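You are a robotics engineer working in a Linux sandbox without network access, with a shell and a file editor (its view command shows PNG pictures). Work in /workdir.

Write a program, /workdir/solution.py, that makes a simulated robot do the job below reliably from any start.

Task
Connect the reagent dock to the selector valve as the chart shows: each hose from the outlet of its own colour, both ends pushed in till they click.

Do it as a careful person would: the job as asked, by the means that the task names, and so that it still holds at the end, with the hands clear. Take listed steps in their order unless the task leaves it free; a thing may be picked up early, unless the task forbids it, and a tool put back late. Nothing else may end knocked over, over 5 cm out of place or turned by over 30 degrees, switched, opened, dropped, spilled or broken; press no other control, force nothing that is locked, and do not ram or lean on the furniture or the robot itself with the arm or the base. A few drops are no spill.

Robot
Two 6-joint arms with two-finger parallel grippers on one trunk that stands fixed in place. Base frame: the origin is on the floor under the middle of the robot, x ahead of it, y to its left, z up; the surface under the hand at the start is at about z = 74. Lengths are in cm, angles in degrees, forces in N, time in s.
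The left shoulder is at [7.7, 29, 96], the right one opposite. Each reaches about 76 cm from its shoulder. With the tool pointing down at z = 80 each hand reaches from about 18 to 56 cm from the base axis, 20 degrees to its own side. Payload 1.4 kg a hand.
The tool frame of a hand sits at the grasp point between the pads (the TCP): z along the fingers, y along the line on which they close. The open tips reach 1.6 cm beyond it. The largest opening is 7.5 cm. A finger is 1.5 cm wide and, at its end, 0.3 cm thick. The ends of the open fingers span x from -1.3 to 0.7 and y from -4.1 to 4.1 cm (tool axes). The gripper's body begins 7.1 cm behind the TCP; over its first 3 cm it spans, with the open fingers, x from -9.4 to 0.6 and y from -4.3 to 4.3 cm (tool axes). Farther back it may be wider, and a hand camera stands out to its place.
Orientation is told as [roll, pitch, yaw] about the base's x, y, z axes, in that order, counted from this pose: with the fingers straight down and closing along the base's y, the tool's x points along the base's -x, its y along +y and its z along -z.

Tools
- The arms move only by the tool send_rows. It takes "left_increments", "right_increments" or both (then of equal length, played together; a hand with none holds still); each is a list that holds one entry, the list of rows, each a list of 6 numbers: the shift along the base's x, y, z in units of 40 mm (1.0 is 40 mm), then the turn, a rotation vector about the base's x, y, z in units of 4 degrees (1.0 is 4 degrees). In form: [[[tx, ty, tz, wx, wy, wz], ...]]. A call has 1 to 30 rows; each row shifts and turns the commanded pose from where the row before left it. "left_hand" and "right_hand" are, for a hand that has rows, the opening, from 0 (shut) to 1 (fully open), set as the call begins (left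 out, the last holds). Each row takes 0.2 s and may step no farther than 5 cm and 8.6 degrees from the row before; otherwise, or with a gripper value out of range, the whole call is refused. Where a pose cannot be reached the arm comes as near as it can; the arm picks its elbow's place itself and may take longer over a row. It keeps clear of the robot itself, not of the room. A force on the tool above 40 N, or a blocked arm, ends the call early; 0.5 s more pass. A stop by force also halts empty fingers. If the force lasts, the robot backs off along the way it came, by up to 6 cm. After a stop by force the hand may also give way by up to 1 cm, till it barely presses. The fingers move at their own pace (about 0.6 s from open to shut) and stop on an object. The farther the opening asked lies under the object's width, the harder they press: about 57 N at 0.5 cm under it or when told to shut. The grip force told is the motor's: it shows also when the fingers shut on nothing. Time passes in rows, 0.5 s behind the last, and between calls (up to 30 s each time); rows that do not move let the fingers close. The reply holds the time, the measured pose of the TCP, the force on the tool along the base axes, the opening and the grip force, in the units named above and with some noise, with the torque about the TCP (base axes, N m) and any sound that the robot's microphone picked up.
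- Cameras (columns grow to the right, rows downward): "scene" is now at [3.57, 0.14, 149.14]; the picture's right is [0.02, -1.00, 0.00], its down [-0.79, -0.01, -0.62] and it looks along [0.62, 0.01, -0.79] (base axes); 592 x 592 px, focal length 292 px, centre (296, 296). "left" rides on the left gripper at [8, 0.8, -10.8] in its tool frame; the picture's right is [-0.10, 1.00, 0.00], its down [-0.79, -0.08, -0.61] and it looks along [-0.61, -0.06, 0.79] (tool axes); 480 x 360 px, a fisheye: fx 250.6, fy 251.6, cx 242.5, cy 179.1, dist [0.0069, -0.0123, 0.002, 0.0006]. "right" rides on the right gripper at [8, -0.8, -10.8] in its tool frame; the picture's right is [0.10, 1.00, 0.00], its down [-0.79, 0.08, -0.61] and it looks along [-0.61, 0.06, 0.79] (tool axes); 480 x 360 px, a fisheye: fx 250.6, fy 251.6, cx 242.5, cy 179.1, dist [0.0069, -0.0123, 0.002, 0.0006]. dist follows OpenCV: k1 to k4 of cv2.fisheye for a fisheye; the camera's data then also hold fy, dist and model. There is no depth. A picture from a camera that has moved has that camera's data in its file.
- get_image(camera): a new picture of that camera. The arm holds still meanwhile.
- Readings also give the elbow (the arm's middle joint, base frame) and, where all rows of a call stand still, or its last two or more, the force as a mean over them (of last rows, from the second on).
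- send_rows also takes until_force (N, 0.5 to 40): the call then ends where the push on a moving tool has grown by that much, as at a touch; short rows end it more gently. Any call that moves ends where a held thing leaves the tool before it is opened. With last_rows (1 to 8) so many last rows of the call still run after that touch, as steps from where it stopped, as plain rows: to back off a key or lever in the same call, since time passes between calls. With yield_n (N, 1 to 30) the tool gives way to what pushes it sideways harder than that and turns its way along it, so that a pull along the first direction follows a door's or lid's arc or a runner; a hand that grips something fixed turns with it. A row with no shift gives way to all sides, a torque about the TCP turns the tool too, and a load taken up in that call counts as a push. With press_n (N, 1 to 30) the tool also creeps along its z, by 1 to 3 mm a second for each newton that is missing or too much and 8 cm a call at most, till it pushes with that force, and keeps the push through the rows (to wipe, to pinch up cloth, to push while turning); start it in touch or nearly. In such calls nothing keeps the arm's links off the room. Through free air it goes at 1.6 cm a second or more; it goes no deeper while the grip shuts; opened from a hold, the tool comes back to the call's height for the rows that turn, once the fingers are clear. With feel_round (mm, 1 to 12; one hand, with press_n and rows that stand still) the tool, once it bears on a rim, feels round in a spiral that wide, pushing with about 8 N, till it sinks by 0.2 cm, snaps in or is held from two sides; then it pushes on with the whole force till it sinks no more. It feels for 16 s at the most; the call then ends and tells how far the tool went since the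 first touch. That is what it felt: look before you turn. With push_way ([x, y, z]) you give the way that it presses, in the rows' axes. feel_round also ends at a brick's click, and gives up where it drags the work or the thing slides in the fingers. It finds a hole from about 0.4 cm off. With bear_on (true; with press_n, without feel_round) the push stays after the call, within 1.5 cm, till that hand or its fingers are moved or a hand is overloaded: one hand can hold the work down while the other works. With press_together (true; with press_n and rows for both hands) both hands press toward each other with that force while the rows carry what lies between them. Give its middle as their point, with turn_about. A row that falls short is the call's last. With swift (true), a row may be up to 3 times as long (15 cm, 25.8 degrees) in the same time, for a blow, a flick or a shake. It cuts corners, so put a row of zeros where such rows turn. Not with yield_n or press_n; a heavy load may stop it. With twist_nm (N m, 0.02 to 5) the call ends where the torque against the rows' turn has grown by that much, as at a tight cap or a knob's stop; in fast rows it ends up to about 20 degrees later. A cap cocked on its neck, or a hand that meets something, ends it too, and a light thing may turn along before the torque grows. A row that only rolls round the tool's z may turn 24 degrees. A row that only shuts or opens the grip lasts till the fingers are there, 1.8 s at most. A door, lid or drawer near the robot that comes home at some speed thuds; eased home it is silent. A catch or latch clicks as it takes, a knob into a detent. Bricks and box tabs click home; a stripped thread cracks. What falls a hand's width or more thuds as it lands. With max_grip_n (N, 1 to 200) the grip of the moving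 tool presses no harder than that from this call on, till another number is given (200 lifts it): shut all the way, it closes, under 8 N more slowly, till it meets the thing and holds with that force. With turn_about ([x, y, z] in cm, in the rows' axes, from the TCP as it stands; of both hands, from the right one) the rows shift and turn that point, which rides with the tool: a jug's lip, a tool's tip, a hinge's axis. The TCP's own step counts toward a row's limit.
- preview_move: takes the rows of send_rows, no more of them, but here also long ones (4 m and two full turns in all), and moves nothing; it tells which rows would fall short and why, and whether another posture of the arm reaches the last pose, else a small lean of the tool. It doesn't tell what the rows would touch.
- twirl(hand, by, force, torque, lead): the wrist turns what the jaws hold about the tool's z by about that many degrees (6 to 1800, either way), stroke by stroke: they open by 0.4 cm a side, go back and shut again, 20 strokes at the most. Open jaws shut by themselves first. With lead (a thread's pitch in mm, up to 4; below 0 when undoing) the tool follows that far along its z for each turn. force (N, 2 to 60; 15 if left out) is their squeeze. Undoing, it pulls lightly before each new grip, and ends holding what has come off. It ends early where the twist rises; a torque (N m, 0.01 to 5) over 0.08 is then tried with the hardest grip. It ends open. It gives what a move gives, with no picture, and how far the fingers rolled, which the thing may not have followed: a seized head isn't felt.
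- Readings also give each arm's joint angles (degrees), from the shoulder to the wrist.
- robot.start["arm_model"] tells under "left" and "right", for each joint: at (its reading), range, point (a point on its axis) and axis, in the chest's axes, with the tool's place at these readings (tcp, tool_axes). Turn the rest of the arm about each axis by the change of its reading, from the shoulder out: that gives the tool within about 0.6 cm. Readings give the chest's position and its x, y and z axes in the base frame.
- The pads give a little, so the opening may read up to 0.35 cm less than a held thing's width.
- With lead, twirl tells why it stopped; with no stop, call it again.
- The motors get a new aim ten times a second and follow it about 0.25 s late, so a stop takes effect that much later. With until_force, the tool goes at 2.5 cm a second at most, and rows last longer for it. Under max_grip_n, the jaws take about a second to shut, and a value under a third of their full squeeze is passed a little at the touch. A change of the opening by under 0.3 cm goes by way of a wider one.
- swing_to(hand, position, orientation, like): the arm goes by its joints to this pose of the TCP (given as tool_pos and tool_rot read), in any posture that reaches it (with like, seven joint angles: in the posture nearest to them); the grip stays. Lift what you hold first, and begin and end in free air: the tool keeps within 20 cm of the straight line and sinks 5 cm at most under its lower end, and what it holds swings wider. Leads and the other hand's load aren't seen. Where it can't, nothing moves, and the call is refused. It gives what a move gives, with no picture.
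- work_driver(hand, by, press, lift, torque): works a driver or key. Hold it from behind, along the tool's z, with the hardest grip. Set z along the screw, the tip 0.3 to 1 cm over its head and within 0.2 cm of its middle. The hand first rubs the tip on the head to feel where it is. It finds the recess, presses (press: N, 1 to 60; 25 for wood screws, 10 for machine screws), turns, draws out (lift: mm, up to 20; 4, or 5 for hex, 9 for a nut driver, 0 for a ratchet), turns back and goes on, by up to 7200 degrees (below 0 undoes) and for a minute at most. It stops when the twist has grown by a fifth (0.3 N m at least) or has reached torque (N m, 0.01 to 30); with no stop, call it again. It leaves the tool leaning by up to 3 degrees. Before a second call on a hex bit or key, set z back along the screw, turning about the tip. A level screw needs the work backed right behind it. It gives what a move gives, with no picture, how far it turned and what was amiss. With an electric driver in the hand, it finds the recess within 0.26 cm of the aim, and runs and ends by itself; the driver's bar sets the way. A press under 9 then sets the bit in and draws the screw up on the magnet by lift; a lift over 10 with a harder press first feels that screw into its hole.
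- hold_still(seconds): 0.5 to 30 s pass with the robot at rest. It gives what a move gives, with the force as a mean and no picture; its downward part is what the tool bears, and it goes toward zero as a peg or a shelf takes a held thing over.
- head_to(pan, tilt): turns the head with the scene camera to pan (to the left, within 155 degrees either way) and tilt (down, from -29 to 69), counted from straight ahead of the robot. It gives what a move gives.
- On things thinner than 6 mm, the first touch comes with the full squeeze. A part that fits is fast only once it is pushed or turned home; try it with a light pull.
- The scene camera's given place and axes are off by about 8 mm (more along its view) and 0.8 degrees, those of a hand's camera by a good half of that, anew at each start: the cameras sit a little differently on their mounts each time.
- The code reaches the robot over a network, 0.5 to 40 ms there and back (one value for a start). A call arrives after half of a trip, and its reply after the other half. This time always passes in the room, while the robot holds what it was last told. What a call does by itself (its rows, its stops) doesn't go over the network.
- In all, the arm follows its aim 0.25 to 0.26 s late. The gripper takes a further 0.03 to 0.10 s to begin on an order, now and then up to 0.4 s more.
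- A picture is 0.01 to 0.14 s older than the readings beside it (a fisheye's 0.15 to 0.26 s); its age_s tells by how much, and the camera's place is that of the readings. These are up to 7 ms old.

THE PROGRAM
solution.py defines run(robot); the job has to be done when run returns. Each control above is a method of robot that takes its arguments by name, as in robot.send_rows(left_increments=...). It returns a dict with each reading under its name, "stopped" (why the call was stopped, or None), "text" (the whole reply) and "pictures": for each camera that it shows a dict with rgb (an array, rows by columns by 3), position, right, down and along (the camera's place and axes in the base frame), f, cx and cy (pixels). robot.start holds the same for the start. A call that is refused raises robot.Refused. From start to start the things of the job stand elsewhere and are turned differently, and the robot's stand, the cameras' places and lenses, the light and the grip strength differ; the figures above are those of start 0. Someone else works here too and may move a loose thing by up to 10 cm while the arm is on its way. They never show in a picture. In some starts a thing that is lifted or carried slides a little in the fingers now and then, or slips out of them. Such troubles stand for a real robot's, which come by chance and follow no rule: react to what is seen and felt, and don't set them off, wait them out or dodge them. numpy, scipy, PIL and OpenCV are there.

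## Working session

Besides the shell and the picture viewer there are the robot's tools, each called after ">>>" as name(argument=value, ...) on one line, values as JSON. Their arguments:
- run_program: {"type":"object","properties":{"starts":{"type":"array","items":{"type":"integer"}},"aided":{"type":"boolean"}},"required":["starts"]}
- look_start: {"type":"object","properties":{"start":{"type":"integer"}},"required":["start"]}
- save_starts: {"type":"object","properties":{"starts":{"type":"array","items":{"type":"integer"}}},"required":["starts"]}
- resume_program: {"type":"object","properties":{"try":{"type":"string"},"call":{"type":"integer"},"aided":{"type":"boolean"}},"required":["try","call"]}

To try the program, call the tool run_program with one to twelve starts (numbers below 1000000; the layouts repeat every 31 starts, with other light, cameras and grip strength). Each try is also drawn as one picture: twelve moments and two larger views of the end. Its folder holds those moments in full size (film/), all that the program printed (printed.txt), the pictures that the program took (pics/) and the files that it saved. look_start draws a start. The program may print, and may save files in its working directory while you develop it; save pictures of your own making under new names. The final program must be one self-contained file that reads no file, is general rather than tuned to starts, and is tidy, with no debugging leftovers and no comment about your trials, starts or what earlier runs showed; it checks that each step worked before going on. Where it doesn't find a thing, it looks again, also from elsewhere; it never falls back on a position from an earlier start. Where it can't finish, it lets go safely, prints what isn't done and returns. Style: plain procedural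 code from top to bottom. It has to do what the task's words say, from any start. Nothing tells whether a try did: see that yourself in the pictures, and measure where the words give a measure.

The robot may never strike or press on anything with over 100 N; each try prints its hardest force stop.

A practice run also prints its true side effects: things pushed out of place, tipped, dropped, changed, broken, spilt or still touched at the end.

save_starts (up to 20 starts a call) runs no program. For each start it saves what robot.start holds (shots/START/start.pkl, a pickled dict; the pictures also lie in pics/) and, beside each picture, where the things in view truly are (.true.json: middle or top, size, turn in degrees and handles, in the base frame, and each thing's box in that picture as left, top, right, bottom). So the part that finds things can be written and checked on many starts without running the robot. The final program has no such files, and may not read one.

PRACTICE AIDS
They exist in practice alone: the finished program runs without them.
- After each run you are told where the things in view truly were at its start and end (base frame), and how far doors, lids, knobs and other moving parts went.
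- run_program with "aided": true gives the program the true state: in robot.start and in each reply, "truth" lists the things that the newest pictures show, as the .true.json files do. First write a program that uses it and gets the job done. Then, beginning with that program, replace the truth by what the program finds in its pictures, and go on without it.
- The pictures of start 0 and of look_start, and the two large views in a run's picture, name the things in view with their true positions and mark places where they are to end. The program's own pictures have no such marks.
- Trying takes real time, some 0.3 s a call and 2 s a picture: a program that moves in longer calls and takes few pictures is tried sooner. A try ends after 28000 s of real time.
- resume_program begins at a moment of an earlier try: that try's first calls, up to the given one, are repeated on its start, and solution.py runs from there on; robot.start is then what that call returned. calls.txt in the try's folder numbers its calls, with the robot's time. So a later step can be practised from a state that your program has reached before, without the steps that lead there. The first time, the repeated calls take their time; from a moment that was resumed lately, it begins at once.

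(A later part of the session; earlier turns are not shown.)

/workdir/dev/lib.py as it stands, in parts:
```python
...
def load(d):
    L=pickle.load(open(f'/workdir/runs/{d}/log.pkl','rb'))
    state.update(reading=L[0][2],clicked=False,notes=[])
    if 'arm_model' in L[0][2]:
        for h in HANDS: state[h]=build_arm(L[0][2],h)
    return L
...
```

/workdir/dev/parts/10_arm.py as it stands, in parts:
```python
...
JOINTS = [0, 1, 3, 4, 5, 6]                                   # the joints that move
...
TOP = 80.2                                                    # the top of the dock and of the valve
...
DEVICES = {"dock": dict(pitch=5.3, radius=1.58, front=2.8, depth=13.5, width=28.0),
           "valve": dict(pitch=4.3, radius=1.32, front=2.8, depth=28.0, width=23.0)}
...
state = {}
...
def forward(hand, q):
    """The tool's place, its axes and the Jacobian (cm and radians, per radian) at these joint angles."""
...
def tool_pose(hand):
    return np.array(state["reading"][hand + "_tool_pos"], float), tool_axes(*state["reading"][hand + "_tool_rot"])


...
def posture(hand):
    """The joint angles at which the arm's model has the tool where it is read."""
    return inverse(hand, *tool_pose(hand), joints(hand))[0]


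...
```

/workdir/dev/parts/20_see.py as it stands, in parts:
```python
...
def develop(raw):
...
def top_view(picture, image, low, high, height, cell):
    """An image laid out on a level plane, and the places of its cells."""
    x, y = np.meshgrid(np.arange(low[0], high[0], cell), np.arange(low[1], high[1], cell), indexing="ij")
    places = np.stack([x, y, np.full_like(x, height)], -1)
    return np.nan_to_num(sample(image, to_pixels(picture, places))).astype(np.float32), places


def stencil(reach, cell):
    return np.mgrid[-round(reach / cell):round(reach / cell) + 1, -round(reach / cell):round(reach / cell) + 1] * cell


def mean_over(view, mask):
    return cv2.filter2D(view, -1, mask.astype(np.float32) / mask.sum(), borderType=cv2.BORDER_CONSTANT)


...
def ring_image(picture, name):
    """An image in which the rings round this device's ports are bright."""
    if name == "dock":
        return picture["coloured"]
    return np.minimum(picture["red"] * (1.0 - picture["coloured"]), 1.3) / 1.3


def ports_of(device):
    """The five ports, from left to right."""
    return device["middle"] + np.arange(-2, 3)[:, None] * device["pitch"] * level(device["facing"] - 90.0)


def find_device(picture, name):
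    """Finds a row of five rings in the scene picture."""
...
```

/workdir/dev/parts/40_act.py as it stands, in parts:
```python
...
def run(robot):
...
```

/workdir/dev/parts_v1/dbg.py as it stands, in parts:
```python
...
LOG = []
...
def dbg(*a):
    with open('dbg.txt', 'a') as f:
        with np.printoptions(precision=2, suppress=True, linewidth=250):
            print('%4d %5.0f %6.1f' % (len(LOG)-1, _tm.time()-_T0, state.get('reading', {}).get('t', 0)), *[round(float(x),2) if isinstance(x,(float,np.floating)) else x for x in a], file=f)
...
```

```bash
cd /workdir; cp -r dev/parts dev/parts_v2; for s in 18 24 26 7 22; do python3 dev/s2.py 035_start$s; done; cat dev/x4.py
```

```text
== 035_start18  !40 row 2 arm was blocked !80 row 2 arm was blocked !121 row 2 arm was blocked
127 pur d 49,46 h79 shift l t0f l0 >35,46 h109
174 pur d 37,46 h147 shift l t0 l0 >31,46 h154
199 gre v 37,-27 h-89 plug r t27 l0fffp+
265 gre d 39,26 h86 plug l t27 l0fffffp+
361 pur d 34,45 h157 shift l t0 l0 >31,46 h157
386 pur d 34,46 h157 shift l t0 l0 >31,46 h159
410 pur d 33,46 h157 shift l t0 l0 >30,46 h159
434 pur d 33,45 h159 plug l t27 l-15 !455 ports of dock cannot be made out
468 ora d 36,40 h84 shift l t0f l0 >29,40 h89
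495 ora d 30,40 h87 plug l t27 l0fp+
537 ora v 35,-13 h-87 plug r t27 l0fp+
577 blu v 32,-14 h-87 plug r t27 l0fffp+
644 blu d 32,38 h100 plug l t27 l-8fp+
685 red v 27,-22 h-88 plug r t27 l0fpp+
727 red d 25,30 h116 plug l t27 l0fp+
765 pur d 31,47 h164 plug l t27 l0 !788 ports of dock cannot be made out
802 pur d 31,45 h162 z74.9 plug l t27 l8 !805 purple does not lie as it seemed to
810 pur d 31,45 h127 z74.9 shift l t0 l0 >27,42 h127
837 pur d 28,44 h153 plug l t27 l21 !840 purple does not lie as it seemed to
845 pur d 28,44 h135 shift l t0 l0 >26,42 h127
892 pur d 28,44 h135 shift l t0 l0 >26,42 h127
== 035_start24 
11 pur d 49,38 h86 shift l t0f l10 >47,40 h75
36 pur d 47,40 h67 plug l t27 l0ffp+
88 pur v 48,-12 h-79 plug r t27 l15fp+
140 blu d 44,54 h77 shift l t0f l0 >41,52 h90
164 gre v 36,-21 h-94 plug r t27 l0fffp+
232 gre d 43,29 h77 plug l t27 l0ffp+
284 red d 36,42 h74 plug l t27 l0fp+
323 red v 53,-1 h-105 rake l t0 l26 !327 row 3 force on tool passed its limit at 40 N
332 red v 53,-1 h-104 rake l t0 l26 !336 row 4 force on tool passed its limit at 40 N
341 red v 53,-1 h-106 rake l t0 l26 !345 row 4 force on tool passed its limit at 40 N
350 red v 53,-1 h-104 rake l t0 l26 !354 row 4 force on tool passed its limit at 40 N
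359 red v 53,-1 h-104 rake l t0 l26
379 blu v 37,-1 h-104 plug l t27 l0fp+
423 blu d 41,44 h96 plug l t27 l0ffp+
475 ora d 42,36 h120 shift l t0 l0 >40,40 h121
501 ora d 40,39 h123 plug l t27 l-8 !514 orange sits badly in fingers
519 ora d 41,40 h122 plug l t27 l-8fp+
558 ora v 42,-9 h-104 plug l t27 l0ffpp+
630 red v 52,-3 h-96 rake l t0 l26
649 red v 49,-2 h-112 shift l t0f l-10 >45,-2 h-108
678 red v 46,-2 h-118 plug l t27 l15ffffffff !809 red did not click into valve
822 red v 44,-2 h-173 NONE
825 red v 44,-2 h-173 NONE
828 red v 44,-2 h-172 NONE
836 red v 45,-1 h-177 NONE
== 035_start26 
11 gre v 44,-26 h-83 plug r t27 l0fp+
54 gre d 44,26 h94 plug l t27 l0ffp+
107 pur v 35,-31 h-93 plug r t27 l0fp+
146 pur d 52,18 h94 z74.9 rake l t0 l26
165 pur d 52,18 h97 z74.9 rake l t0 l26
186 pur d 52,18 h94 z74.9 rake l t0 l26
204 pur d 52,18 h93 z74.9 rake l t0 l26
222 pur d 52,18 h93 z74.9 rake l t0 l26
240 ora v 44,-36 h-84 plug r t27 l0fp+
283 ora d 44,17 h90 plug l t27 l0fp+
326 blu v 42,-21 h-97 plug r t27 l0fffp+
391 blu d 37,31 h101 plug l t27 l0fp+
432 red v 31,-25 h-89 plug r t27 l0fp+
473 red d 31,28 h115 plug l t27 l0fppfppfppfppffff !610 red did not click into dock
622 red d 34,29 h165 plug l t27 l0fffp+
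689 pur d 52,22 h91 z74.9 rake l t0 l26
707 pur d 52,22 h91 z75.0 rake l t0 l26
725 pur d 52,22 h92 z74.9 rake l t0 l26 !733 row 3 force on tool passed its limit at 40 N
738 pur d 52,22 h92 z74.9 rake l t0 l26
756 pur d 52,22 h91 z74.9 rake l t0 l26
774 pur d 52,22 h91 z74.9 rake l t0 l26
== 035_start7 
67 pur d 51,52 h79 shift l t0f l0 >43,52 h91 !72 purple is not where it was
77 pur d 51,52 h80 shift l t0f l0 >43,52 h92 !79 row 6 arm was blocked !82 park row 15 arm was blocked
86 pur d 51,52 h79 shift l t0f l0 >43,52 h91 !91 purple does not lie as it seemed to
96 pur d 51,52 h-98 shift l t0 l0 >44,50 h-102 !99 purple does not lie as it seemed to
104 pur d 51,52 h82 shift l t0f l0 >44,52 h90 !133 fingers do not get down round purple couplin
138 pur d 53,52 h69 shift l t0f l10 >43,52 h91 !161 fingers do not get down round purple couplin
166 gre v 43,-22 h-84 plug r t27 l0fp+
207 gre d 40,32 h91 plug l t27 l0fp+
250 ora d 38,43 h86 plug l t27 l0fp+
291 ora v 36,-10 h-89 plug r t27 l0fffp+
360 blu v 32,-10 h-86 plug r t27 l0fp+
403 blu d 32,44 h110 plug l t27 l0fp+
445 red v 23,-18 h-92 plug r t27 l0fffp+
512 red d 25,36 h127 plug l t27 l0fppfffffff !642 red did not click into dock
654 red d 30,40 h177 plug l t27 l0fp+
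696 pur d 53,52 h69 shift l t0f l10 >43,52 h91 !710 fingers do not get down round purple couplin
715 pur d 53,52 h69 shift l t0f l10 >43,52 h91
742 pur d 42,52 h88 plug l t27 l0fp+
784 pur v 45,-0 h-73 plug r t27 l15 !825 fingers do not get down round purple couplin
830 pur v 45,-0 h-73 plug r t27 l15 !871 fingers do not get down round purple couplin
876 pur v 45,-0 h-73 plug r t27 l15ffp+
== 035_start22 
11 pur v 47,-27 h-82 plug r t27 l21fp+
51 pur d 44,26 h90 plug l t27 l-8fp+
90 gre v 42,-24 h-89 plug r t27 l0fp+
131 gre d 41,29 h78 plug l t27 l0fp+
171 ora d 46,47 h76 shift l t0f l0 >33,45 h111
221 blu d 35,48 h87 plug l t27 l0fp+
261 blu v 48,-4 h-89 rake l t0f l-26
282 blu v 43,-3 h-116 shift l t0f l0 >41,-5 h-102
319 blu v 41,-4 h-119 shift r t0 l0 >41,-7 h-99
344 blu v 42,-6 h-111 plug l t27 l15fppfffffff !495 blue did not click into valve
508 blu v 35,-4 h-167 plug l t27 l15fp+
564 ora d 34,43 h129 plug l t27 l0 !602 fingers do not get down round orange couplin
607 ora d 34,43 h129 plug l t27 l0 !641 fingers do not get down round orange couplin
646 ora d 34,43 h129 plug l t27 l0 !679 fingers do not get down round orange couplin
684 ora d 34,43 h129 plug l t27 l0 !719 fingers do not get down round orange couplin
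724 ora d 34,43 h129 plug l t27 l0 !757 fingers do not get down round orange couplin
762 red d 41,45 h79 plug l t27 l0fp+
802 red v 31,-3 h-113 plug l t27 l0fppfp+
856 ora d 34,43 h129 plug l t27 l0fp+
896 ora v 42,-6 h-106 plug l t27 l0 !919 ports of valve cannot be made out
931 ora v 42,-8 h-171 shift l t27f l0 >33,-9 h-171
959 ora v 33,-8 h176 plug r t27 l0fffp+
def work():
    get_ready(); survey(); free_trapped_hose()
    p=photo('scene'); e=loose_couplings(p)['purple'][1]; r=plan_rake(e); dbg('RAKE',e,r); state['colour']='purple'
    if r: rake(e,*r); park(r[0]['hand']); photo('scene')
```

```bash
cd /workdir; awk '$1>=564 && $1<=606' runs/035_start22/dbg.txt | cut -c1-200; awk '$1>=856 && $1<=875' runs/035_start22/dbg.txt | cut -c1-200
```

```text
 564  2164  690.6   follow dock (array([0., 0., 0.]), np.float64(0.0), np.float32(0.86))
 564  2164  690.6   follow valve (array([-0.2,  0.2,  0. ]), np.float64(-2.0), np.float32(0.58))
 564  2165  690.6 STEP orange dock [33.55 42.75 74.7 ] 129.28 {'hand': 'left', 'tilt': 27.0, 'flip': False, 'lean': 0.0, 'cost': np.float64(0.0)} None None true ([32.2, 42.4, 74.6], -139.0, 90)
 567  2168  696.5   look (array([31.82, 42.42, 73.78]), 134) agree 1.0 true ([32.2, 42.4, 74.6], -139.0, 90)
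 567  2168  696.5   rooms [1.6, 1.6]
 571  2175  700.8   look (array([31.42, 42.89, 74.24]), 135) agree 1.0 true ([32.1, 42.4, 74.6], -139.0, 90)
 574  2182  704.8     down 1.7 -0.18 [-6.1, -1.1, 5.9]
 575  2184  705.9     down 0.7 0.26 [-5.7, -0.8, 9.2]
 576  2188  707.2     down 0.0 0.76 [-7.0, 0.1, 9.1]
 578  2191  708.1   look (array([31.48, 43.1 , 74.25]), 135) agree 0.9 true ([32.3, 42.6, 74.7], -138.0, 90)
 578  2191  708.1   off 0.6 0.98 0.87 True
 581  2197  710.6   look (array([31.87, 42.55, 74.23]), 135) agree 1.0 true ([32.2, 42.6, 74.6], -139.0, 90)
 581  2197  710.6   rooms [1.6, 1.6]
 585  2207  714.5   look (array([31.73, 43.1 , 74.49]), 135) agree 1.0 true ([32.2, 42.6, 74.6], -139.0, 90)
 586  2210  715.9     down 1.7 0.17 [-4.8, -4.2, 6.2]
 587  2213  717.2     down 0.7 0.82 [-8.7, -3.7, 9.3]
 588  2216  718.5     down 0.0 1.29 [-10.7, -3.3, 13.3]
 590  2219  719.4   look (array([31.66, 43.18, 74.05]), 135) agree 1.0 true ([32.2, 42.6, 74.6], -139.0, 90)
 590  2219  719.4   off 1.57 0.6 0.19 True
 593  2224  722.0   look (array([31.89, 42.62, 74.25]), 135) agree 1.0 true ([32.2, 42.6, 74.6], -139.0, 90)
 593  2224  722.0   rooms [1.6, 1.6]
 597  2233  725.9   look (array([31.69, 42.96, 74.53]), 135) agree 1.0 true ([32.2, 42.6, 74.6], -139.0, 90)
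 598  2236  727.4     down 0.7 0.42 [1.3, -1.2, 7.4]
 599  2242  728.7     down 0.0 0.67 [-0.6, 0.1, 9.4]
 601  2246  729.6   look (array([31.53, 43.1 , 74.25]), 135) agree 0.93 true ([32.2, 42.6, 74.6], -139.0, 90)
 601  2246  729.6   off 0.79 0.95 0.91 True
 602  2249  730.9 TROUBLE the fingers do not get down round the orange coupling
 856  2818 1020.5   follow dock (array([0., 0., 0.]), np.float64(0.0), np.float32(0.93))
 856  2818 1020.5   follow valve (array([3.4, 0. , 0. ]), np.float64(-3.0), np.float32(0.49))
 856  2818 1020.5 STEP orange dock [33.55 42.75 74.7 ] 129.28 {'hand': 'left', 'tilt': 27.0, 'flip': False, 'lean': 0.0, 'cost': np.float64(0.0)} None None true ([32.1, 43.3, 74.6], -151.0, 90)
 859  2823 1026.0   look (array([31.55, 43.37, 73.92]), 123) agree 1.0 true ([32.1, 43.3, 74.6], -151.0, 90)
 859  2823 1026.0   rooms [1.6, 1.6]
 862  2826 1029.2   look (array([31.52, 43.7 , 74.44]), 123) agree 1.0 true ([32.1, 43.3, 74.6], -151.0, 90)
 863  2827 1030.7     down 0.7 -0.04 [-1.0, -0.5, 4.0]
 864  2828 1031.8     down 0.0 0.1 [-4.2, 1.6, 5.2]
 865  2829 1032.9     down -0.4 0.43 [-3.9, -1.2, 7.7]
 867  2830 1033.8   look (array([31.44, 43.86, 74.32]), 122) agree 1.0 true ([32.1, 43.3, 74.6], -151.0, 90)
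 867  2830 1033.8   off -0.0 0.05 0.24 True
 869  2834 1035.7   look (array([31.58, 43.96, 74.45]), 123) agree 1.0 true ([32.3, 43.4, 74.7], -152.0, 90)
 869  2834 1035.7   gap 1.16
 869  2834 1035.7   held [0.23 0.02 0.91] ahead 0.63 below 0.7 nose [2.63 0.01 2.15] gap 1.16
 874  2861 1043.5   wide (array([50.08, 12.02, 80.94]), array([-5.69, -2.07, -0.05])) (np.float64(0.7052749506830565), array([0.69, 0.86, 0.72, 0.86, 0.89]))
```

```bash
cd /workdir; python3 - <<'E'
import sys; sys.path.insert(0,'dev')
exec(open('dev/lib.py').read())
L=load('035_start22')
print(state['left']['range'].T)
for i in range(564,580):
    n,k,r=L[i]
    if n=='send_rows': print(i,np.array(r['left_tool_pos']),np.array(r['left_tool_rot']),np.array(r['left_joint angles'])[JOINTS],np.array(r['left_force']))
L=load('035_start7')
for i in range(784,800):
    n,k,r=L[i]
    if n=='send_rows': print(i,np.array(r['right_tool_pos']),np.array(r['right_tool_rot']),np.array(r['right_joint angles'])[JOINTS],np.array(r['right_force']))
for i in range(67,84):
    n,k,r=L[i]
    if n=='send_rows': print(i,np.array(r['left_tool_pos']),np.array(r['left_tool_rot']),np.array(r['left_joint angles'])[JOINTS],np.array(r['left_force']))
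E
```

```text
[[-148.  -88.    2.  -88.    2. -118.]
 [ 173.  118.  175.   88.  178.  118.]]
565 [35.2  39.82 90.67] [ -1.2  27.5 -51.2] [ -1.6  30.3  93.   75.2 110.8 -49. ] [-9.1  0.  -1.1]
566 [35.78 40.06 82.59] [ -0.1  27.2 -50.9] [ -1.7  38.6  99.4  59.4 111.3 -49.3] [1.7 0.1 3. ]
568 [32.42 41.86 78.87] [  0.5  26.9 -46.3] [ -5.8  39.  109.4  48.5 111.3 -49. ] [ 0.8 -0.8  3.4]
569 [33.15 41.95 77.42] [  2.3  25.7 -45.4] [ -5.8  40.9 109.5  44.6 111.3 -48.9] [-0.6 -1.8  5.3]
570 [32.78 42.   76.98] [  1.3  26.1 -45.5] [ -6.2  41.8 109.5  44.6 111.  -49. ] [-4.3 -1.2  4. ]
572 [32.43 42.49 76.83] [  0.8  26.5 -45.3] [ -7.1  42.1 109.7  44.6 111.2 -49.5] [ 0.8 -2.2  5.4]
573 [32.25 42.46 77.33] [  0.9  26.2 -45. ] [ -7.2  40.9 110.2  45.  111.  -49.4] [ 6.6 -1.4 -4.9]
574 [32.47 42.51 76.49] [  1.4  26.  -44.7] [ -7.2  42.2 110.1  43.3 111.1 -49.4] [-6.1 -1.1  5.9]
575 [32.82 42.58 75.93] [  2.3  25.4 -44.3] [ -7.2  42.9 110.1  41.6 111.1 -49.3] [-5.7 -0.8  9.2]
576 [33.19 42.59 75.73] [  2.5  25.3 -44.2] [ -7.2  43.6 109.2  41.6 111.1 -49.3] [-7.   0.1  9.1]
577 [33.21 42.59 75.73] [  2.5  25.3 -44.2] [ -7.2  43.7 109.2  41.6 111.1 -49.3] [-6.8 -0.5 11. ]
579 [33.93 42.54 79.19] [  0.6  26.5 -45.1] [ -7.   41.  104.3  51.2 111.  -49.1] [-0.1 -0.5 -3.5]
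785 [42.19  3.38 90.84] [-20.   20.6 100.4] [ 55.4  64.5  30.3  84.7 118.4 -48.8] [-4.7 -5.1 -0.9]
786 [42.83  2.7  82.62] [-16.8  24.4  99.2] [ 54.3  75.6  27.9  81.6 118.9 -47.2] [-6.7 -9.9  0.1]
788 [43.63  2.32 79.48] [-20.   21.7  90.4] [ 52.9  82.3  20.9  81.1 118.9 -40.2] [-1.9 -2.  -1.3]
789 [44.11  2.53 79.55] [-20.9  20.7  89.8] [ 52.6  84.9  15.2  82.9 118.9 -40.2] [-1.6 -0.7  1.8]
790 [42.98  1.15 77.15] [-17.2  25.1  91.3] [ 52.7  89.1  13.3  86.2 118.9 -40.2] [ 0.3 -0.6 -2.4]
792 [41.77 -0.43 76.79] [-15.   28.4  91.5] [ 52.7  82.5  29.1  81.5 119.3 -39.1] [ 0.3  1.2 -3.1]
793 [42.64  1.29 77.67] [-17.2  23.5  90.3] [ 52.7  82.3  25.4  80.2 117.8 -39.3] [ 7.2  9.  -2.7]
794 [42.61  0.75 76.94] [-17.3  25.2  90.4] [ 52.7  83.   26.3  79.8 118.9 -39.2] [2.  4.3 0.5]
795 [42.36  0.33 76.65] [-16.1  26.4  91.1] [ 52.6  83.9  25.6  81.2 118.9 -39.5] [1.6 5.  0. ]
796 [43.35  1.43 76.18] [-18.9  23.8  89.8] [ 52.6  87.9  17.8  81.5 119.3 -39.4] [-4.3 -4.7  2.7]
797 [43.4   1.55 76.28] [-19.1  23.6  89.7] [ 52.6  87.9  17.5  81.5 119.3 -39.4] [-3.  -3.   3.6]
799 [43.58  2.79 78.8 ] [-20.6  20.7  89.7] [ 53.2  84.8  17.2  81.7 118.7 -39.4] [ 2.4  0.7 -4.4]
68 [50.26 51.01 89.89] [-2.7 -1.9 79.6] [-29.4  67.   19.1  90.7  89.7  50.1] [3.9 2.5 0.5]
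69 [51.57 51.97 83.24] [-1.8 -1.5 79.3] [-29.6  76.   16.5  85.2  90.   49.7] [-2.9 -3.1  2. ]
71 [50.43 53.35 85.63] [-2.4 -1.9 79.9] [-31.5  72.8  17.2  86.9  89.9  48.3] [ 5.4  3.1 -2.2]
73 [50.11 53.03 84.93] [-1.4 -1.1 79.8] [-31.4  71.3  22.   84.9  89.9  48.4] [ 7.3  3.8 -0.1]
74 [50.36 53.06 90.34] [-5.3 -4.3 80.8] [-31.4  63.   25.7  84.5  89.8  49.2] [3.1 1.3 0.3]
75 [ 25.84  38.03 105.97] [ -0.8 -13.6   0.5] [-22.3 -12.   95.8  83.8  84.3 -21.2] [ 0.9  2.  -2.1]
78 [50.12 50.66 88.4 ] [-1.4 -0.9 80.4] [-29.2  65.9  24.8  87.7  89.8  51.2] [ 9.9  5.4 -0.4]
79 [50.95 51.17 82.65] [ 0.   0.5 79.8] [-29.3  75.9  18.3  86.2  89.6  50.5] [ 4.   2.1 -0.2]
80 [51.08 51.22 82.82] [-0.4  0.2 79.8] [-29.3  75.9  17.8  86.2  89.6  50.5] [ 2.8  1.4 -0.1]
81 [51.2  51.15 90.2 ] [-5.6 -3.8 80.6] [-29.2  61.2  29.6  82.5  89.4  51.2] [9.8 4.2 1. ]
82 [ 24.57  37.43 105.  ] [ -1.3 -10.3   0.4] [-21.5 -12.7  98.7  84.8  85.1 -20.7] [-2.5 -0.6 -5.7]
83 [ 25.62  37.66 109.29] [-13.9 -11.2  81.1] [-30.8 -17.8  93.5  86.6  89.5  49. ] [5.  1.4 5.3]
```

```bash
cd /workdir; cat > dev/rp.py <<'E'
# rp.py parts_dir run from to : offline replay, printing joint aims
import sys,glob,os
os.makedirs('/tmp/rp%s'%sys.argv[2],exist_ok=True); os.chdir('/tmp/rp%s'%sys.argv[2])
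for _f in sorted(glob.glob('/workdir/dev/%s/[0-9]*.py'%sys.argv[1]))+['/workdir/dev/%s/dbg.py'%sys.argv[1]]: exec(compile(open(_f).read(),_f,'exec'))
lo,hi=int(sys.argv[3]),int(sys.argv[4])
REPLAY=('runs/'+sys.argv[2],hi+5)
np.set_printoptions(precision=1,suppress=True,linewidth=220)
dump=lambda:None
_play=play;_wl=with_lead
def with_lead(hand,start,path):
    state['want']=path[-1]; state['from']=([start]+path)[-2]; return _wl(hand,start,path)
def play(paths,*a,**k):
    try: _play(paths,*a,**k)
    finally:
        n=len(LOG)-1
        for h,p in paths.items():
            if n>=lo and len(p): print(n,'step',state['want']-state['from'],'lead',p[-1]-state['want'],'miss',posture(h)-state['want'],'xyz',tool_pose(h)[0]-forward(h,state['want'])[0])
        if n>=hi: os._exit(0)
class R:
    class Refused(Exception): pass
run(R())
E
(python3 -u dev/rp.py parts_v2 035_start22 560 600 > /tmp/a.txt 2>&1 &) ; python3 -u dev/rp.py parts_v2 035_start7 784 812 > /tmp/b.txt 2>&1; cat /tmp/a.txt /tmp/b.txt | grep -v Trying
```

```text
560 step [ 1.4 -2.9  2.2  1.3  1.2  1. ] lead [ 0.5 -2.4  0.6  1.3  1.4  0.8] miss [-0.2 -0.3 -0.  -0.6 -1.2  0.3] xyz [ 0.1 -0.4  0.3]
561 step [ 0.  -2.9 -1.5  4.4  0.   0. ] lead [ 0.  -2.4 -2.   1.3  0.   0. ] miss [-0.3 -0.7 -1.2 -1.  -0.1 -0.1] xyz [ 0.8 -0.5  1.7]
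562 step [-4.  -1.9 -1.3  5.9 -2.5 -2.6] lead [-0.1 -2.4 -2.   1.3 -0.9 -0.8] miss [-0.  -1.8  0.4 -0.1  0.1 -0.1] xyz [-0.4 -0.1  0.4]
565 step [ 2.5  5.3 -0.  -1.3  3.3 -3.5] lead [ 0.5  1.3 -0.4 -1.1  1.4 -0.8] miss [ 0.1 -0.1  1.3 -0.  -0.3  0.1] xyz [-0.6 -0.1 -0.3]
566 step [-0.   3.2  1.5 -5.1  0.1 -0. ] lead [-0.   1.3  0.6 -1.1  1.1 -0.2] miss [-0.1  0.   0.1  0.   0.2 -0.2] xyz [-0.1  0.1  0. ]
568 step [-2.3  0.7  4.6 -5.4 -0.1  0.1] lead [-0.1  1.2  0.6 -1.1 -0.6  0.8] miss [ 0.4 -0.5  0.2 -0.1  0.2 -0.1] xyz [ 0.2 -0.1  0.2]
569 step [-0.4  3.2  0.1 -2.8 -0.2  0.1] lead [-0.1  1.2  0.3 -1.1 -0.9  0.8] miss [ 0.4 -1.3 -0.  -1.1  0.3 -0. ] xyz [ 0.9 -0.   0.5]
570 step [-0.4  1.3  0.   1.1 -0.3  0. ] lead [-0.4  2.2  0.   1.3 -1.   0.1] miss [ 0.1 -0.4 -0.  -1.1  0.  -0.1] xyz [0.5 0.  0. ]
572 step [-1.1  0.2  0.7  0.4  0.1 -0.3] lead [-0.5  2.4  0.6  2.   0.8 -0.8] miss [ 0.2  0.1 -0.6 -0.5  0.1 -0.3] xyz [ 0.6  0.  -0. ]
573 step [-0.2 -0.1  0.6  0.5 -0.1  0.3] lead [-0.6 -2.4  1.   2.4 -1.   0.8] miss [ 0.1 -1.1  0.  -0.1 -0.1 -0.2] xyz [ 0.4 -0.   0.5]
574 step [-0.   0.7 -0.  -0.1  0.1  0.1] lead [-0.2  2.3 -0.2 -0.3  0.6  0.6] miss [ 0.1 -0.1 -0.1 -1.4 -0.  -0. ] xyz [ 0.6  0.  -0.2]
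575 step [-0.   0.9  0.1 -0.1  0.   0. ] lead [-0.2  2.3  0.5 -0.3  0.1  0.2] miss [ 0.  -1.  -0.1 -1.5  0.  -0.1] xyz [1.  0.1 0.3]
576 step [-0.   0.8  0.   0.1 -0.   0. ] lead [-0.1  2.3  0.1  2.2 -0.1  0.2] miss [ 0.1 -1.5 -1.  -0.3  0.   0. ] xyz [1.3 0.1 0.8]
579 step [-0.  -2.5 -3.3  8.7 -0.1  0. ] lead [-0.2 -1.7 -2.   2.4 -0.5  0.3] miss [ 0.2 -0.2 -1.5  0.9 -0.1  0.1] xyz [ 0.7 -0.1  0.5]
580 step [ 3.  -3.  -2.4  7.5 -1.1  3.7] lead [ 0.5 -1.7 -2.   2.4 -1.1  0.9] miss [ 1.  -0.3 -1.1  1.4 -0.1  0.8] xyz [ 0.4 -0.6  0.6]
582 step [-1.9  1.   3.5 -5.1  0.5 -1.9] lead [-0.6  2.3  1.  -0.3  1.4 -0.6] miss [ 0.3  1.2  0.4  2.3 -0.2  0.9] xyz [-1.4 -0.4 -0.2]
583 step [-0.3  1.4 -0.1 -5.2  0.2 -0.9] lead [-0.6  2.3 -0.9 -0.3  1.4 -0.6] miss [ 0.1  0.6 -0.1  1.9 -0.1  0.5] xyz [-0.8 -0.2  0.1]
584 step [-0.1 -0.6  0.1 -1.9  0.1 -0.5] lead [-0.3 -1.5  0.9 -1.6  1.  -0.9] miss [ 0.1  0.   0.5  0.4 -0.1  0.1] xyz [-0.5 -0.2 -0. ]
586 step [-0.5  0.3 -0.  -0.9  0.2 -0.6] lead [-0.6  1.9 -0.4 -1.9  1.4 -1. ] miss [ 0.7 -0.1  0.2  0.7  0.3  0.2] xyz [-0.2 -0.3  0.2]
587 step [-0.2  0.6 -0.1 -0.8 -0.1 -0.1] lead [-0.6  1.9 -0.5 -1.9 -0.8 -0.4] miss [ 0.7 -1.4  0.   1.2  0.1  0.1] xyz [ 0.2 -0.3  0.8]
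588 step [-0.2  0.9 -0.  -0.8 -0.  -0. ] lead [-0.6  1.9 -0.4 -1.9 -0.3 -0.4] miss [ 0.7 -2.2 -0.2  1.6  0.2  0.1] xyz [ 0.5 -0.2  1.3]
591 step [-0.2 -3.9 -1.7  6.5 -0.4  0.4] lead [-0.6 -1.5 -1.2  1.5 -1.   0.4] miss [-0.4 -0.1 -0.7 -0.   0.1 -0.1] xyz [0.4 0.3 0.2]
592 step [ 3.7 -0.8 -4.8  7.4 -1.   3.1] lead [ 0.1 -1.5 -1.2  1.5 -1.   0.4] miss [-0.1  0.2 -0.6  0.1  0.1 -0.5] xyz [0.3 0.1 0.1]
594 step [-2.7  0.6  7.3 -8.7  0.8 -2.3] lead [-0.6  1.9  1.  -1.9  1.4 -1. ] miss [-0.4  1.1 -0.1  0.5  0.1  0.1] xyz [-0.5  0.1 -0.4]
595 step [ 0.4  1.5  0.4 -3.5 -0.1 -0.1] lead [ 0.2  1.9  1.  -1.9 -0.6 -0.5] miss [-0.   0.7 -0.5 -0.4  0.  -0.2] xyz [ 0.2  0.1 -0.3]
596 step [ 0.  -0.7  0.5  0.4 -0.   0.2] lead [ 0.  -1.6  1.3  1.4 -0.4  0.8] miss [-0.1  0.3 -0.4 -0.2  0.1 -0.2] xyz [ 0.2  0.1 -0.1]
598 step [-0.2  0.6  0.3 -0.9  0.  -0.2] lead [-0.6  1.4  1.6 -1.6  0.4 -1. ] miss [ 0.  -1.  -0.5 -0.6  0.  -0.2] xyz [0.9 0.1 0.4]
599 step [-0.   0.7  0.1 -0.2 -0.   0.1] lead [-0.1  1.4  1.6 -1.6 -0.1  0.4] miss [ 0.1 -1.8 -0.1 -1.2  0.  -0. ] xyz [1.2 0.1 0.7]
On the way aside: the arm was stopped: stopped in row 15 (left hand): the arm was blocked; the commanded pose is now the measured one
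785 step [ 4.3  5.8 -4.6  0.1  2.3 -3.2] lead [ 0.2  1.1 -2.   0.7  0.5 -0.2] miss [ 0.5 -1.2  1.5 -2.3 -2.2  1.3] xyz [-0.5  1.  -0.1]
786 step [-0.3  5.  -2.9  0.1  0.6  0.4] lead [-0.3  1.1 -2.   1.7  0.5  1.7] miss [-0.2  0.3 -2.1  0.7 -1.1  0.4] xyz [0.1 0.3 0.3]
788 step [-0.7  1.4 -0.1  0.4  0.   3.5] lead [-0.2  0.8 -0.5  0.7  0.4  1.4] miss [-0.1  0.8 -0.5 -5.2 -0.2 -0.5] xyz [ 1.1  1.3 -1. ]
789 step [-0.2  3.2 -3.9  5.2  0.3 -0. ] lead [-0.2  0.8 -0.5  0.7  1.3 -0.1] miss [-0.1 -1.4 -0.1 -4.2 -0.2  0. ] xyz [1.2 1.5 0.7]
790 step [ 0.1  1.4  0.1  4.2  0.2 -0. ] lead [ 0.2  1.8  0.2  0.7  1.4 -0.1] miss [-0.   2.8 -1.9 -1.  -0.2  0. ] xyz [ 0.   0.1 -1.7]
792 step [ 0.1 -6.6 14.3 -6.2  0.1  1. ] lead [ 0.2 -2.6  1.5 -0.2  1.3  1.4] miss [-0.   0.1  1.3  1.5  0.3  0.1] xyz [-0.6 -0.9 -0.2]
793 step [ 0.  -0.1 -1.3 -1.5 -0.3 -0.1] lead [ 0.1 -2.  -0.5 -1.3 -1.3 -0.1] miss [-0.   0.2 -2.9  0.5 -1.2  0.1] xyz [0.3 0.8 0.7]
794 step [-0.   0.2  0.7 -0.1  0.4 -0. ] lead [-0.   0.3  0.6 -1.5  1.6 -0. ] miss [-0.   0.3 -1.2 -0.  -0.1  0.1] xyz [0.2 0.3 0.1]
795 step [-0.1  1.4 -1.4  0.4  0.1 -0.1] lead [-0.1  0.3 -0.2  2.5  1.  -0.2] miss [ 0.1 -1.9  2.1  0.4 -0.2 -0. ] xyz [-0.3 -0.2  0.8]
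796 step [-0.1  1.9 -2.8  0.7  0.1 -0.1] lead [-0.1  0.3 -0.2  2.5  1.  -0.1] miss [ 0.2 -0.6 -1.7 -0.5  0.2  0.3] xyz [0.5 0.9 1. ]
799 step [ 0.6 -4.   1.9  3.8 -0.2 -0.5] lead [ 0.2 -2.6  0.6  0.7 -0.4 -0.2] miss [-0.1 -0.7  1.  -5.2 -0.4  0.4] xyz [ 1.   1.4 -0.4]
800 step [ 1.5 -5.2  6.2  0.   0.1  0.3] lead [ 0.2 -2.6  0.6  0.   1.3  1.4] miss [ 0.1  1.4 -6.  -2.9 -0.1  0.4] xyz [1.3 2.2 0.7]
802 step [-1.3  0.4  4.3  1.1  0.1 -0.1] lead [-0.1  0.3  2.   0.7  1.6 -0.1] miss [-0.1 -0.5 -0.2 -4.3 -0.2 -0.2] xyz [1.1 1.3 0. ]
803 step [-0.2  4.4 -3.9  4.3  0.2 -0.3] lead [-0.1  0.3 -0.2  0.7  1.6 -0.2] miss [ 0.1 -1.1  0.5 -5.5 -0.1  0.2] xyz [1.2 1.7 0.1]
804 step [-0.1  1.1 -0.5  5.5  0.1 -0.2] lead [-0.1  1.  -0.5  0.7  1.7 -0.3] miss [ 0.1 -1.6  2.3 -6.3 -0.1  0.1] xyz [ 1.1  1.6 -0.2]
806 step [-0.4  2.8 -4.1  6.3  0.3 -1.5] lead [-0.1  2.2 -2.   0.7  1.7 -0.4] miss [ 0.1 -0.4  0.6 -5.  -0.   0. ] xyz [ 1.   1.4 -0.4]
807 step [-0.1  0.4 -0.6  5.   0.  -0. ] lead [-0.1  2.5 -2.   0.7  0.6 -0.2] miss [ 0.   1.4 -2.5 -3.  -0.1  0. ] xyz [ 0.8  1.2 -0.6]
808 step [-0.1  0.5 -0.   0.2  0.1 -0.5] lead [-0.2  1.5 -0.   2.4  1.1 -0.5] miss [ 0.1 -3.7  5.6 -4.1  0.1  0. ] xyz [0.4 0.6 0.7]
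811 step [ 0.5 -2.  -2.3  5.9 -0.5  0.6] lead [ 0.1 -2.8 -0.3  0.7 -0.4  1.1] miss [-0.2  0.  -0.3 -4.3 -0.6 -0.1] xyz [ 1.   1.2 -0.4]
812 step [ 1.6 -4.8  5.7  0.   0.2  0.6] lead [ 0.1 -2.8  2.   0.   1.7  1.1] miss [-0.1 -1.3  2.7 -3.5 -0.2  0.2] xyz [ 0.4  0.5 -0.3]
```

```bash
cd /workdir; for s in 22 24 26 7 13 9 2 3 5 10 21; do echo -n "$s: "; python3 dev/tr.py 035_start$s | cut -c1-420; done; awk '$1>=802 && $1<=856' runs/035_start22/dbg.txt | grep -v -e feel -e down | cut -c1-190
```

```text
22: 0: dock[53.5, 24.2]-86 3:valve[62.8, -5.9]-94 
24: 0: dock[58.4, 29.2]-94 89:valve[67.5, -1.7]-106 [327  (left hand  40 N (the rea] [336  (left hand  40 N (the rea] [345  (left hand  40 N (the rea] [354  (left hand  40 N (the rea] 
26: 0: dock[58.5, 21.4]-92 3:valve[65.6, -10.3]-93 [733  (left hand  40 N (the rea] 
7: 0: dock[53.7, 29.6]-86 3:valve[62.1, -0.6]-95 53: dock[54.3, 29.4]-88 54: dock[54.6, 29.4]-90 56: dock[55.1, 29.3]-92 58: dock[55.7, 29.2]-95 [79  (left hand the arm was bl] [82  (left hand the arm was bl] 
13: 0: dock[51.6, 30.5]-90 2:valve[60.4, 1.3]-92 49: dock[52.1, 30.4]-92 50: dock[52.5, 30.5]-94 52: dock[53.1, 30.6]-97 54: dock[53.7, 30.6]-99 
9: 0: dock[52.0, 25.6]-91 76:valve[61.1, -6.4]-94 
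2: 0: dock[52.8, 16.1]-96 3:valve[62.3, -13.7]-92 
3: 0: dock[52.6, 18.0]-86 3:valve[58.8, -10.0]-90 
5: 0: dock[52.3, 14.9]-93 3:valve[60.1, -14.0]-89 
10: 0: dock[57.8, 30.1]-88 37:valve[67.7, 0.3]-87 
21: 0: dock[52.3, 23.6]-88 3:valve[59.6, -5.3]-95 46: dock[52.9, 23.5]-90 47: dock[53.2, 23.5]-92 49: dock[53.9, 23.4]-95 50: dock[54.2, 23.3]-97 
 802  2683  952.2   follow dock (array([0., 0., 0.]), np.float64(0.0), np.float32(0.93))
 802  2683  952.2   follow valve (array([-0.2,  0.2,  0. ]), np.float64(-2.0), np.float32(0.58))
 802  2684  952.2 STEP red valve [31.05 -2.75 74.7 ] -113.12 {'hand': 'left', 'tilt': 27.0, 'flip': False, 'lean': 0.0, 'cost': np.float64(0.0)} None None true ([29.9, -3.2, 74.6], -25.0, 90
 805  2690  960.2   look (array([30.33, -4.34, 75.84]), -112) agree 1.0 true ([29.9, -3.2, 74.6], -25.0, 90)
 805  2690  960.2   rooms [1.6, 1.6]
 808  2693  962.7   look (array([29.89, -4.09, 75.61]), -113) agree 1.0 true ([29.9, -3.2, 74.6], -25.0, 90)
 814  2698  968.4   look (array([29.83, -3.88, 75.52]), -112) agree 0.8 true ([29.9, -3.2, 74.6], -25.0, 90)
 814  2698  968.4   off 0.12 0.15 0.33 True
 816  2702  970.3   look (array([30.5 , -4.32, 75.65]), -112) agree 0.8 true ([30.7, -3.6, 74.7], -26.0, 90)
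 816  2702  970.3   gap 1.18
 816  2702  970.3   held [-0.01 -0.15  1.01] ahead 0.46 below 0.89 nose [ 2.39 -0.17  2.25] gap 1.18
 821  2726  977.5   wide (array([52.  ,  1.62, 80.83]), array([-6.05, -1.66, -0.04])) (np.float64(0.7330339359582667), array([0.72, 0.81, 1.  , 0.78, 0.83]))
 823  2732  980.3   near (array([51.69,  2.06, 81.18]), array([-5.63, -1.25, -0.57])) (np.float64(0.7635808049259556), array([0.89, 0.69, 1.  , 0.81, 0.81])) nose [49.33  1.87 84.16] true ([
 826  2738  983.4   near None [0, 0] nose [51.18  1.9  83.39] true ([51.7, 2.8, 84.6], -118.0, 3)
 838  2774  996.9     push [51.48  2.29 79.74] [-12.6, 3.0, 22.5] ([52.0, 3.2, 81.7], -117.0, 3) []
 839  2780  999.0     push [51.74  2.35 79.51] [-19.7, 4.7, 28.2] ([52.1, 3.1, 81.6], -115.0, 5) []
 840  2782  999.9     ease [51.86  2.29 80.17] [-3.2, 1.1, 3.7] ([52.1, 3.1, 81.6], -114.0, 6)
 849  2805 1010.7     push [51.19  2.29 79.46] [-17.7, 7.2, 23.4] ([51.8, 3.2, 81.4], -116.0, 3) ['heard: snap']
 850  2808 1011.7     ease [51.34  2.29 80.07] [-3.0, 0.5, 3.2] ([51.8, 3.2, 81.4], -116.0, 3)
 850  2808 1011.7   plugged [-0.53  0.3 ] [-0.41  0.22]
 856  2818 1020.5   follow dock (array([0., 0., 0.]), np.float64(0.0), np.float32(0.93))
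 856  2818 1020.5   follow valve (array([3.4, 0. , 0. ]), np.float64(-3.0), np.float32(0.49))
 856  2818 1020.5 STEP orange dock [33.55 42.75 74.7 ] 129.28 {'hand': 'left', 'tilt': 27.0, 'flip': False, 'lean': 0.0, 'cost': np.float64(0.0)} None None true ([32.1, 43.3, 74.6], -151.0, 
```

```bash
cd /workdir; python3 - <<'E'
import re,glob
for f in sorted(glob.glob('runs/03[0-5]*/dbg.txt')):
    for l in open(f):
        if 'follow' in l:
            n=[float(x) for x in re.findall(r'-?\d+\.?\d*(?:e-?\d+)?',l.split('follow')[1].replace('float64','').replace('float32',''))]
            if not n: print(f[5:16],l.split()[0],l.split()[4],'None',end='; ')
            elif max(abs(n[0]),abs(n[1]))+abs(n[3])*.17>.9: print(f[5:16],l.split()[0],l.split()[4],n[0],n[1],n[3],n[4],end='; ')
print()
E
grep -h survey runs/035*/dbg.txt | grep -o "'score': np.float32([0-9.]*)" | tr -d "'scorenpflat:( )" | cut -c4-7 | paste - - | tr '\n' ' '
```

```text
032_start13 57 dock 2.4 1.0 -10.0 0.98; 032_start18 54 dock 2.6 0.6 -11.0 0.99; 032_start21 56 dock 2.4 0.6 -10.0 1.0; 032_start7/ 90 dock 1.0 0.2 -1.0 0.99; 034_start38 68 dock 2.2 0.4 -10.0 0.99; 034_start44 61 dock 2.2 0.8 -9.0 1.02; 034_start7/ 68 dock 1.8 0.4 -8.0 0.99; 034_start7/ 168 dock 1.0 0.4 -4.0 1.0; 035_start10 519 valve 3.6 0.4 -3.0 0.56; 035_start10 663 valve -3.8 -0.4 1.0 1.01; 035_start13 61 dock 2.0 1.0 -9.0 1.01; 035_start13 538 valve 3.0 0.2 0.0 0.51; 035_start18 468 dock -3.2 -3.6 20.0 1.01; 035_start18 802 dock 5.2 -16.4 -29.0 0.26; 035_start18 810 dock 5.2 -16.4 -29.0 0.25; 035_start18 837 dock 5.2 -16.4 -29.0 0.26; 035_start18 845 dock 5.2 -16.4 -29.0 0.26; 035_start18 892 dock 5.2 -16.4 -29.0 0.26; 035_start18 917 dock 5.2 -16.4 -29.0 0.26; 035_start21 58 dock 2.2 0.6 -10.0 1.0; 035_start21 421 valve 3.6 0.0 -2.0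 0.44; 035_start21 461 valve -4.0 0.0 2.0 0.97; 035_start21 500 valve -4.0 0.2 2.0 1.03; 035_start22 856 valve 3.4 0.0 -3.0 0.49; 035_start22 896 valve 3.4 0.0 -3.0 0.51; 035_start22 931 valve -3.8 0.0 3.0 1.03; 035_start22 959 valve 3.6 0.0 0.0 0.91; 035_start24 558 dock 4.6 -0.4 0.0 0.72; 035_start24 630 valve 3.6 -0.6 -2.0 0.48; 035_start24 822 valve 3.6 -0.8 -3.0 0.48; 035_start5/ 418 valve 3.2 0.0 9.0 0.45; 035_start5/ 460 valve 3.2 0.0 9.0 0.45; 035_start5/ 513 valve 3.0 -0.2 2.0 0.5; 035_start7/ 66 dock 2.4 0.6 -11.0 0.99; 
0.84	0.69 0.91	0.75 0.91	0.73 0.95	0.81 0.94	0.81 0.90	0.70 0.79	0.65 0.95	0.82 0.92	0.77 0.89	0.71 0.92	0.78 0.94	0.75 
```

```bash
cd /workdir; python3 - <<'E'
import sys; sys.path.insert(0,'dev')
exec(open('dev/lib.py').read())
def fd(picture, name, near):
    device, cell = dict(DEVICES[name], name=name), 0.2
    view, places = top_view(picture, ring_image(picture, name), (35, -55), (75, 60), TOP, cell)
    off = np.hypot(*stencil(3.0, cell)) / device["radius"]
    outside = (off > 1.25) & (off < 1.55)
    rings = mean_over(view, (off > 0.4) & (off < 0.8)) - mean_over(view, outside)
    if name == "valve":
        blue, _ = top_view(picture, picture["share"]["blue"], (35, -55), (75, 60), TOP, cell)
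        hole = mean_over(view, (off > 0.4) & (off < 0.8)) - mean_over(view, off < 0.2)
        rings = (rings + 0.5 * np.minimum(hole, 0.1)) * (mean_over(blue, outside) > 0.05)
    return np.array([rings[np.linalg.norm(places-p,axis=-1)<.5].max() for p in ports_of(near)])
for d,cs in (('035_start10',(519,663)),('035_start13',(61,538)),('035_start18',(468,802)),('035_start21',(58,421)),('035_start22',(856,896,959)),('035_start24',(558,630,822)),('035_start5',(418,513))):
    L=load(d); P=[(i,develop(r['pictures']['scene'])) for i,(n,k,r) in enumerate(L) if n=='get_image' and k['camera']=='scene' and (i<12 or i in cs or 50<i<70 or 120<i<130)]
    for name in DEVICES:
        for i,p in P:
            if i not in cs: dev=find_device(p,name); 
            if i<12: first=dev
            if i in cs:
                ref=first if i<70 else dev
                f=find_device(p,name)
                if np.abs(ports_of(f)-ports_of(ref)).max()>.9: print(d,i,name,'first %.2f found %.2f'%(first['score'],f['score']),'old',fd(p,name,ref),'new',fd(p,name,f))
                if i<70: dev=f
E
```

```text
035_start10 519 valve first 0.69 found 0.39 old [0.69 0.45 0.44 0.44 0.41] new [0.35 0.41 0.46 0.65 0.54]
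035_start13 61 dock first 0.91 found 0.92 old [-0.08 -0.11  0.05  0.26  0.42] new [0.94 0.93 0.94 0.94 0.94]
035_start13 538 valve first 0.76 found 0.38 old [0.33 0.34 0.43 0.41 0.42] new [0.39 0.34 0.45 0.57 0.59]
035_start18 468 dock first 0.91 found 0.92 old [-0.05  0.07  0.24 -0.25 -0.19] new [0.93 0.92 0.95 0.94 0.94]
035_start18 802 dock first 0.91 found 0.24 old [ 0.   -0.02 -0.12  0.31 -0.07] new [0.36 0.49 0.27 0.31 0.25]
035_start21 58 dock first 0.94 found 0.94 old [-0.01 -0.05  0.04  0.32  0.83] new [0.95 0.95 0.95 0.95 0.96]
035_start21 421 valve first 0.81 found 0.36 old [0.26 0.37 0.8  0.41 0.41] new [0.45 0.46 0.47 0.51 0.54]
035_start22 856 valve first 0.71 found 0.35 old [0.22 0.36 0.75 0.42 0.44] new [0.4  0.47 0.46 0.62 0.57]
035_start22 896 valve first 0.71 found 0.36 old [0.2  0.36 0.74 0.44 0.42] new [0.42 0.48 0.47 0.62 0.57]
035_start22 959 valve first 0.71 found 0.34 old [0.21 0.36 0.74 0.43 0.43] new [0.38 0.31 0.47 0.62 0.55]
035_start24 558 dock first 0.80 found 0.58 old [0.8  0.37 0.82 0.83 0.85] new [0.64 0.64 0.63 0.55 0.6 ]
035_start24 630 dock first 0.80 found 0.58 old [0.81 0.41 0.81 0.82 0.85] new [0.65 0.64 0.64 0.55 0.62]
035_start24 822 dock first 0.80 found 0.58 old [0.81 0.39 0.8  0.79 0.85] new [0.62 0.65 0.63 0.56 0.6 ]
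035_start24 630 valve first 0.65 found 0.32 old [0.56 0.27 0.33 0.4  0.41] new [0.24 0.39 0.38 0.56 0.52]
035_start24 822 valve first 0.65 found 0.31 old [0.45 0.24 0.32 0.4  0.41] new [0.35 0.4  0.25 0.61 0.53]
035_start5 418 valve first 0.71 found 0.33 old [0.67 0.37 0.26 0.43 0.39] new [0.29 0.37 0.44 0.63 0.45]
035_start5 513 valve first 0.71 found 0.36 old [0.38 0.36 0.25 0.43 0.39] new [0.37 0.38 0.44 0.59 0.6 ]
```

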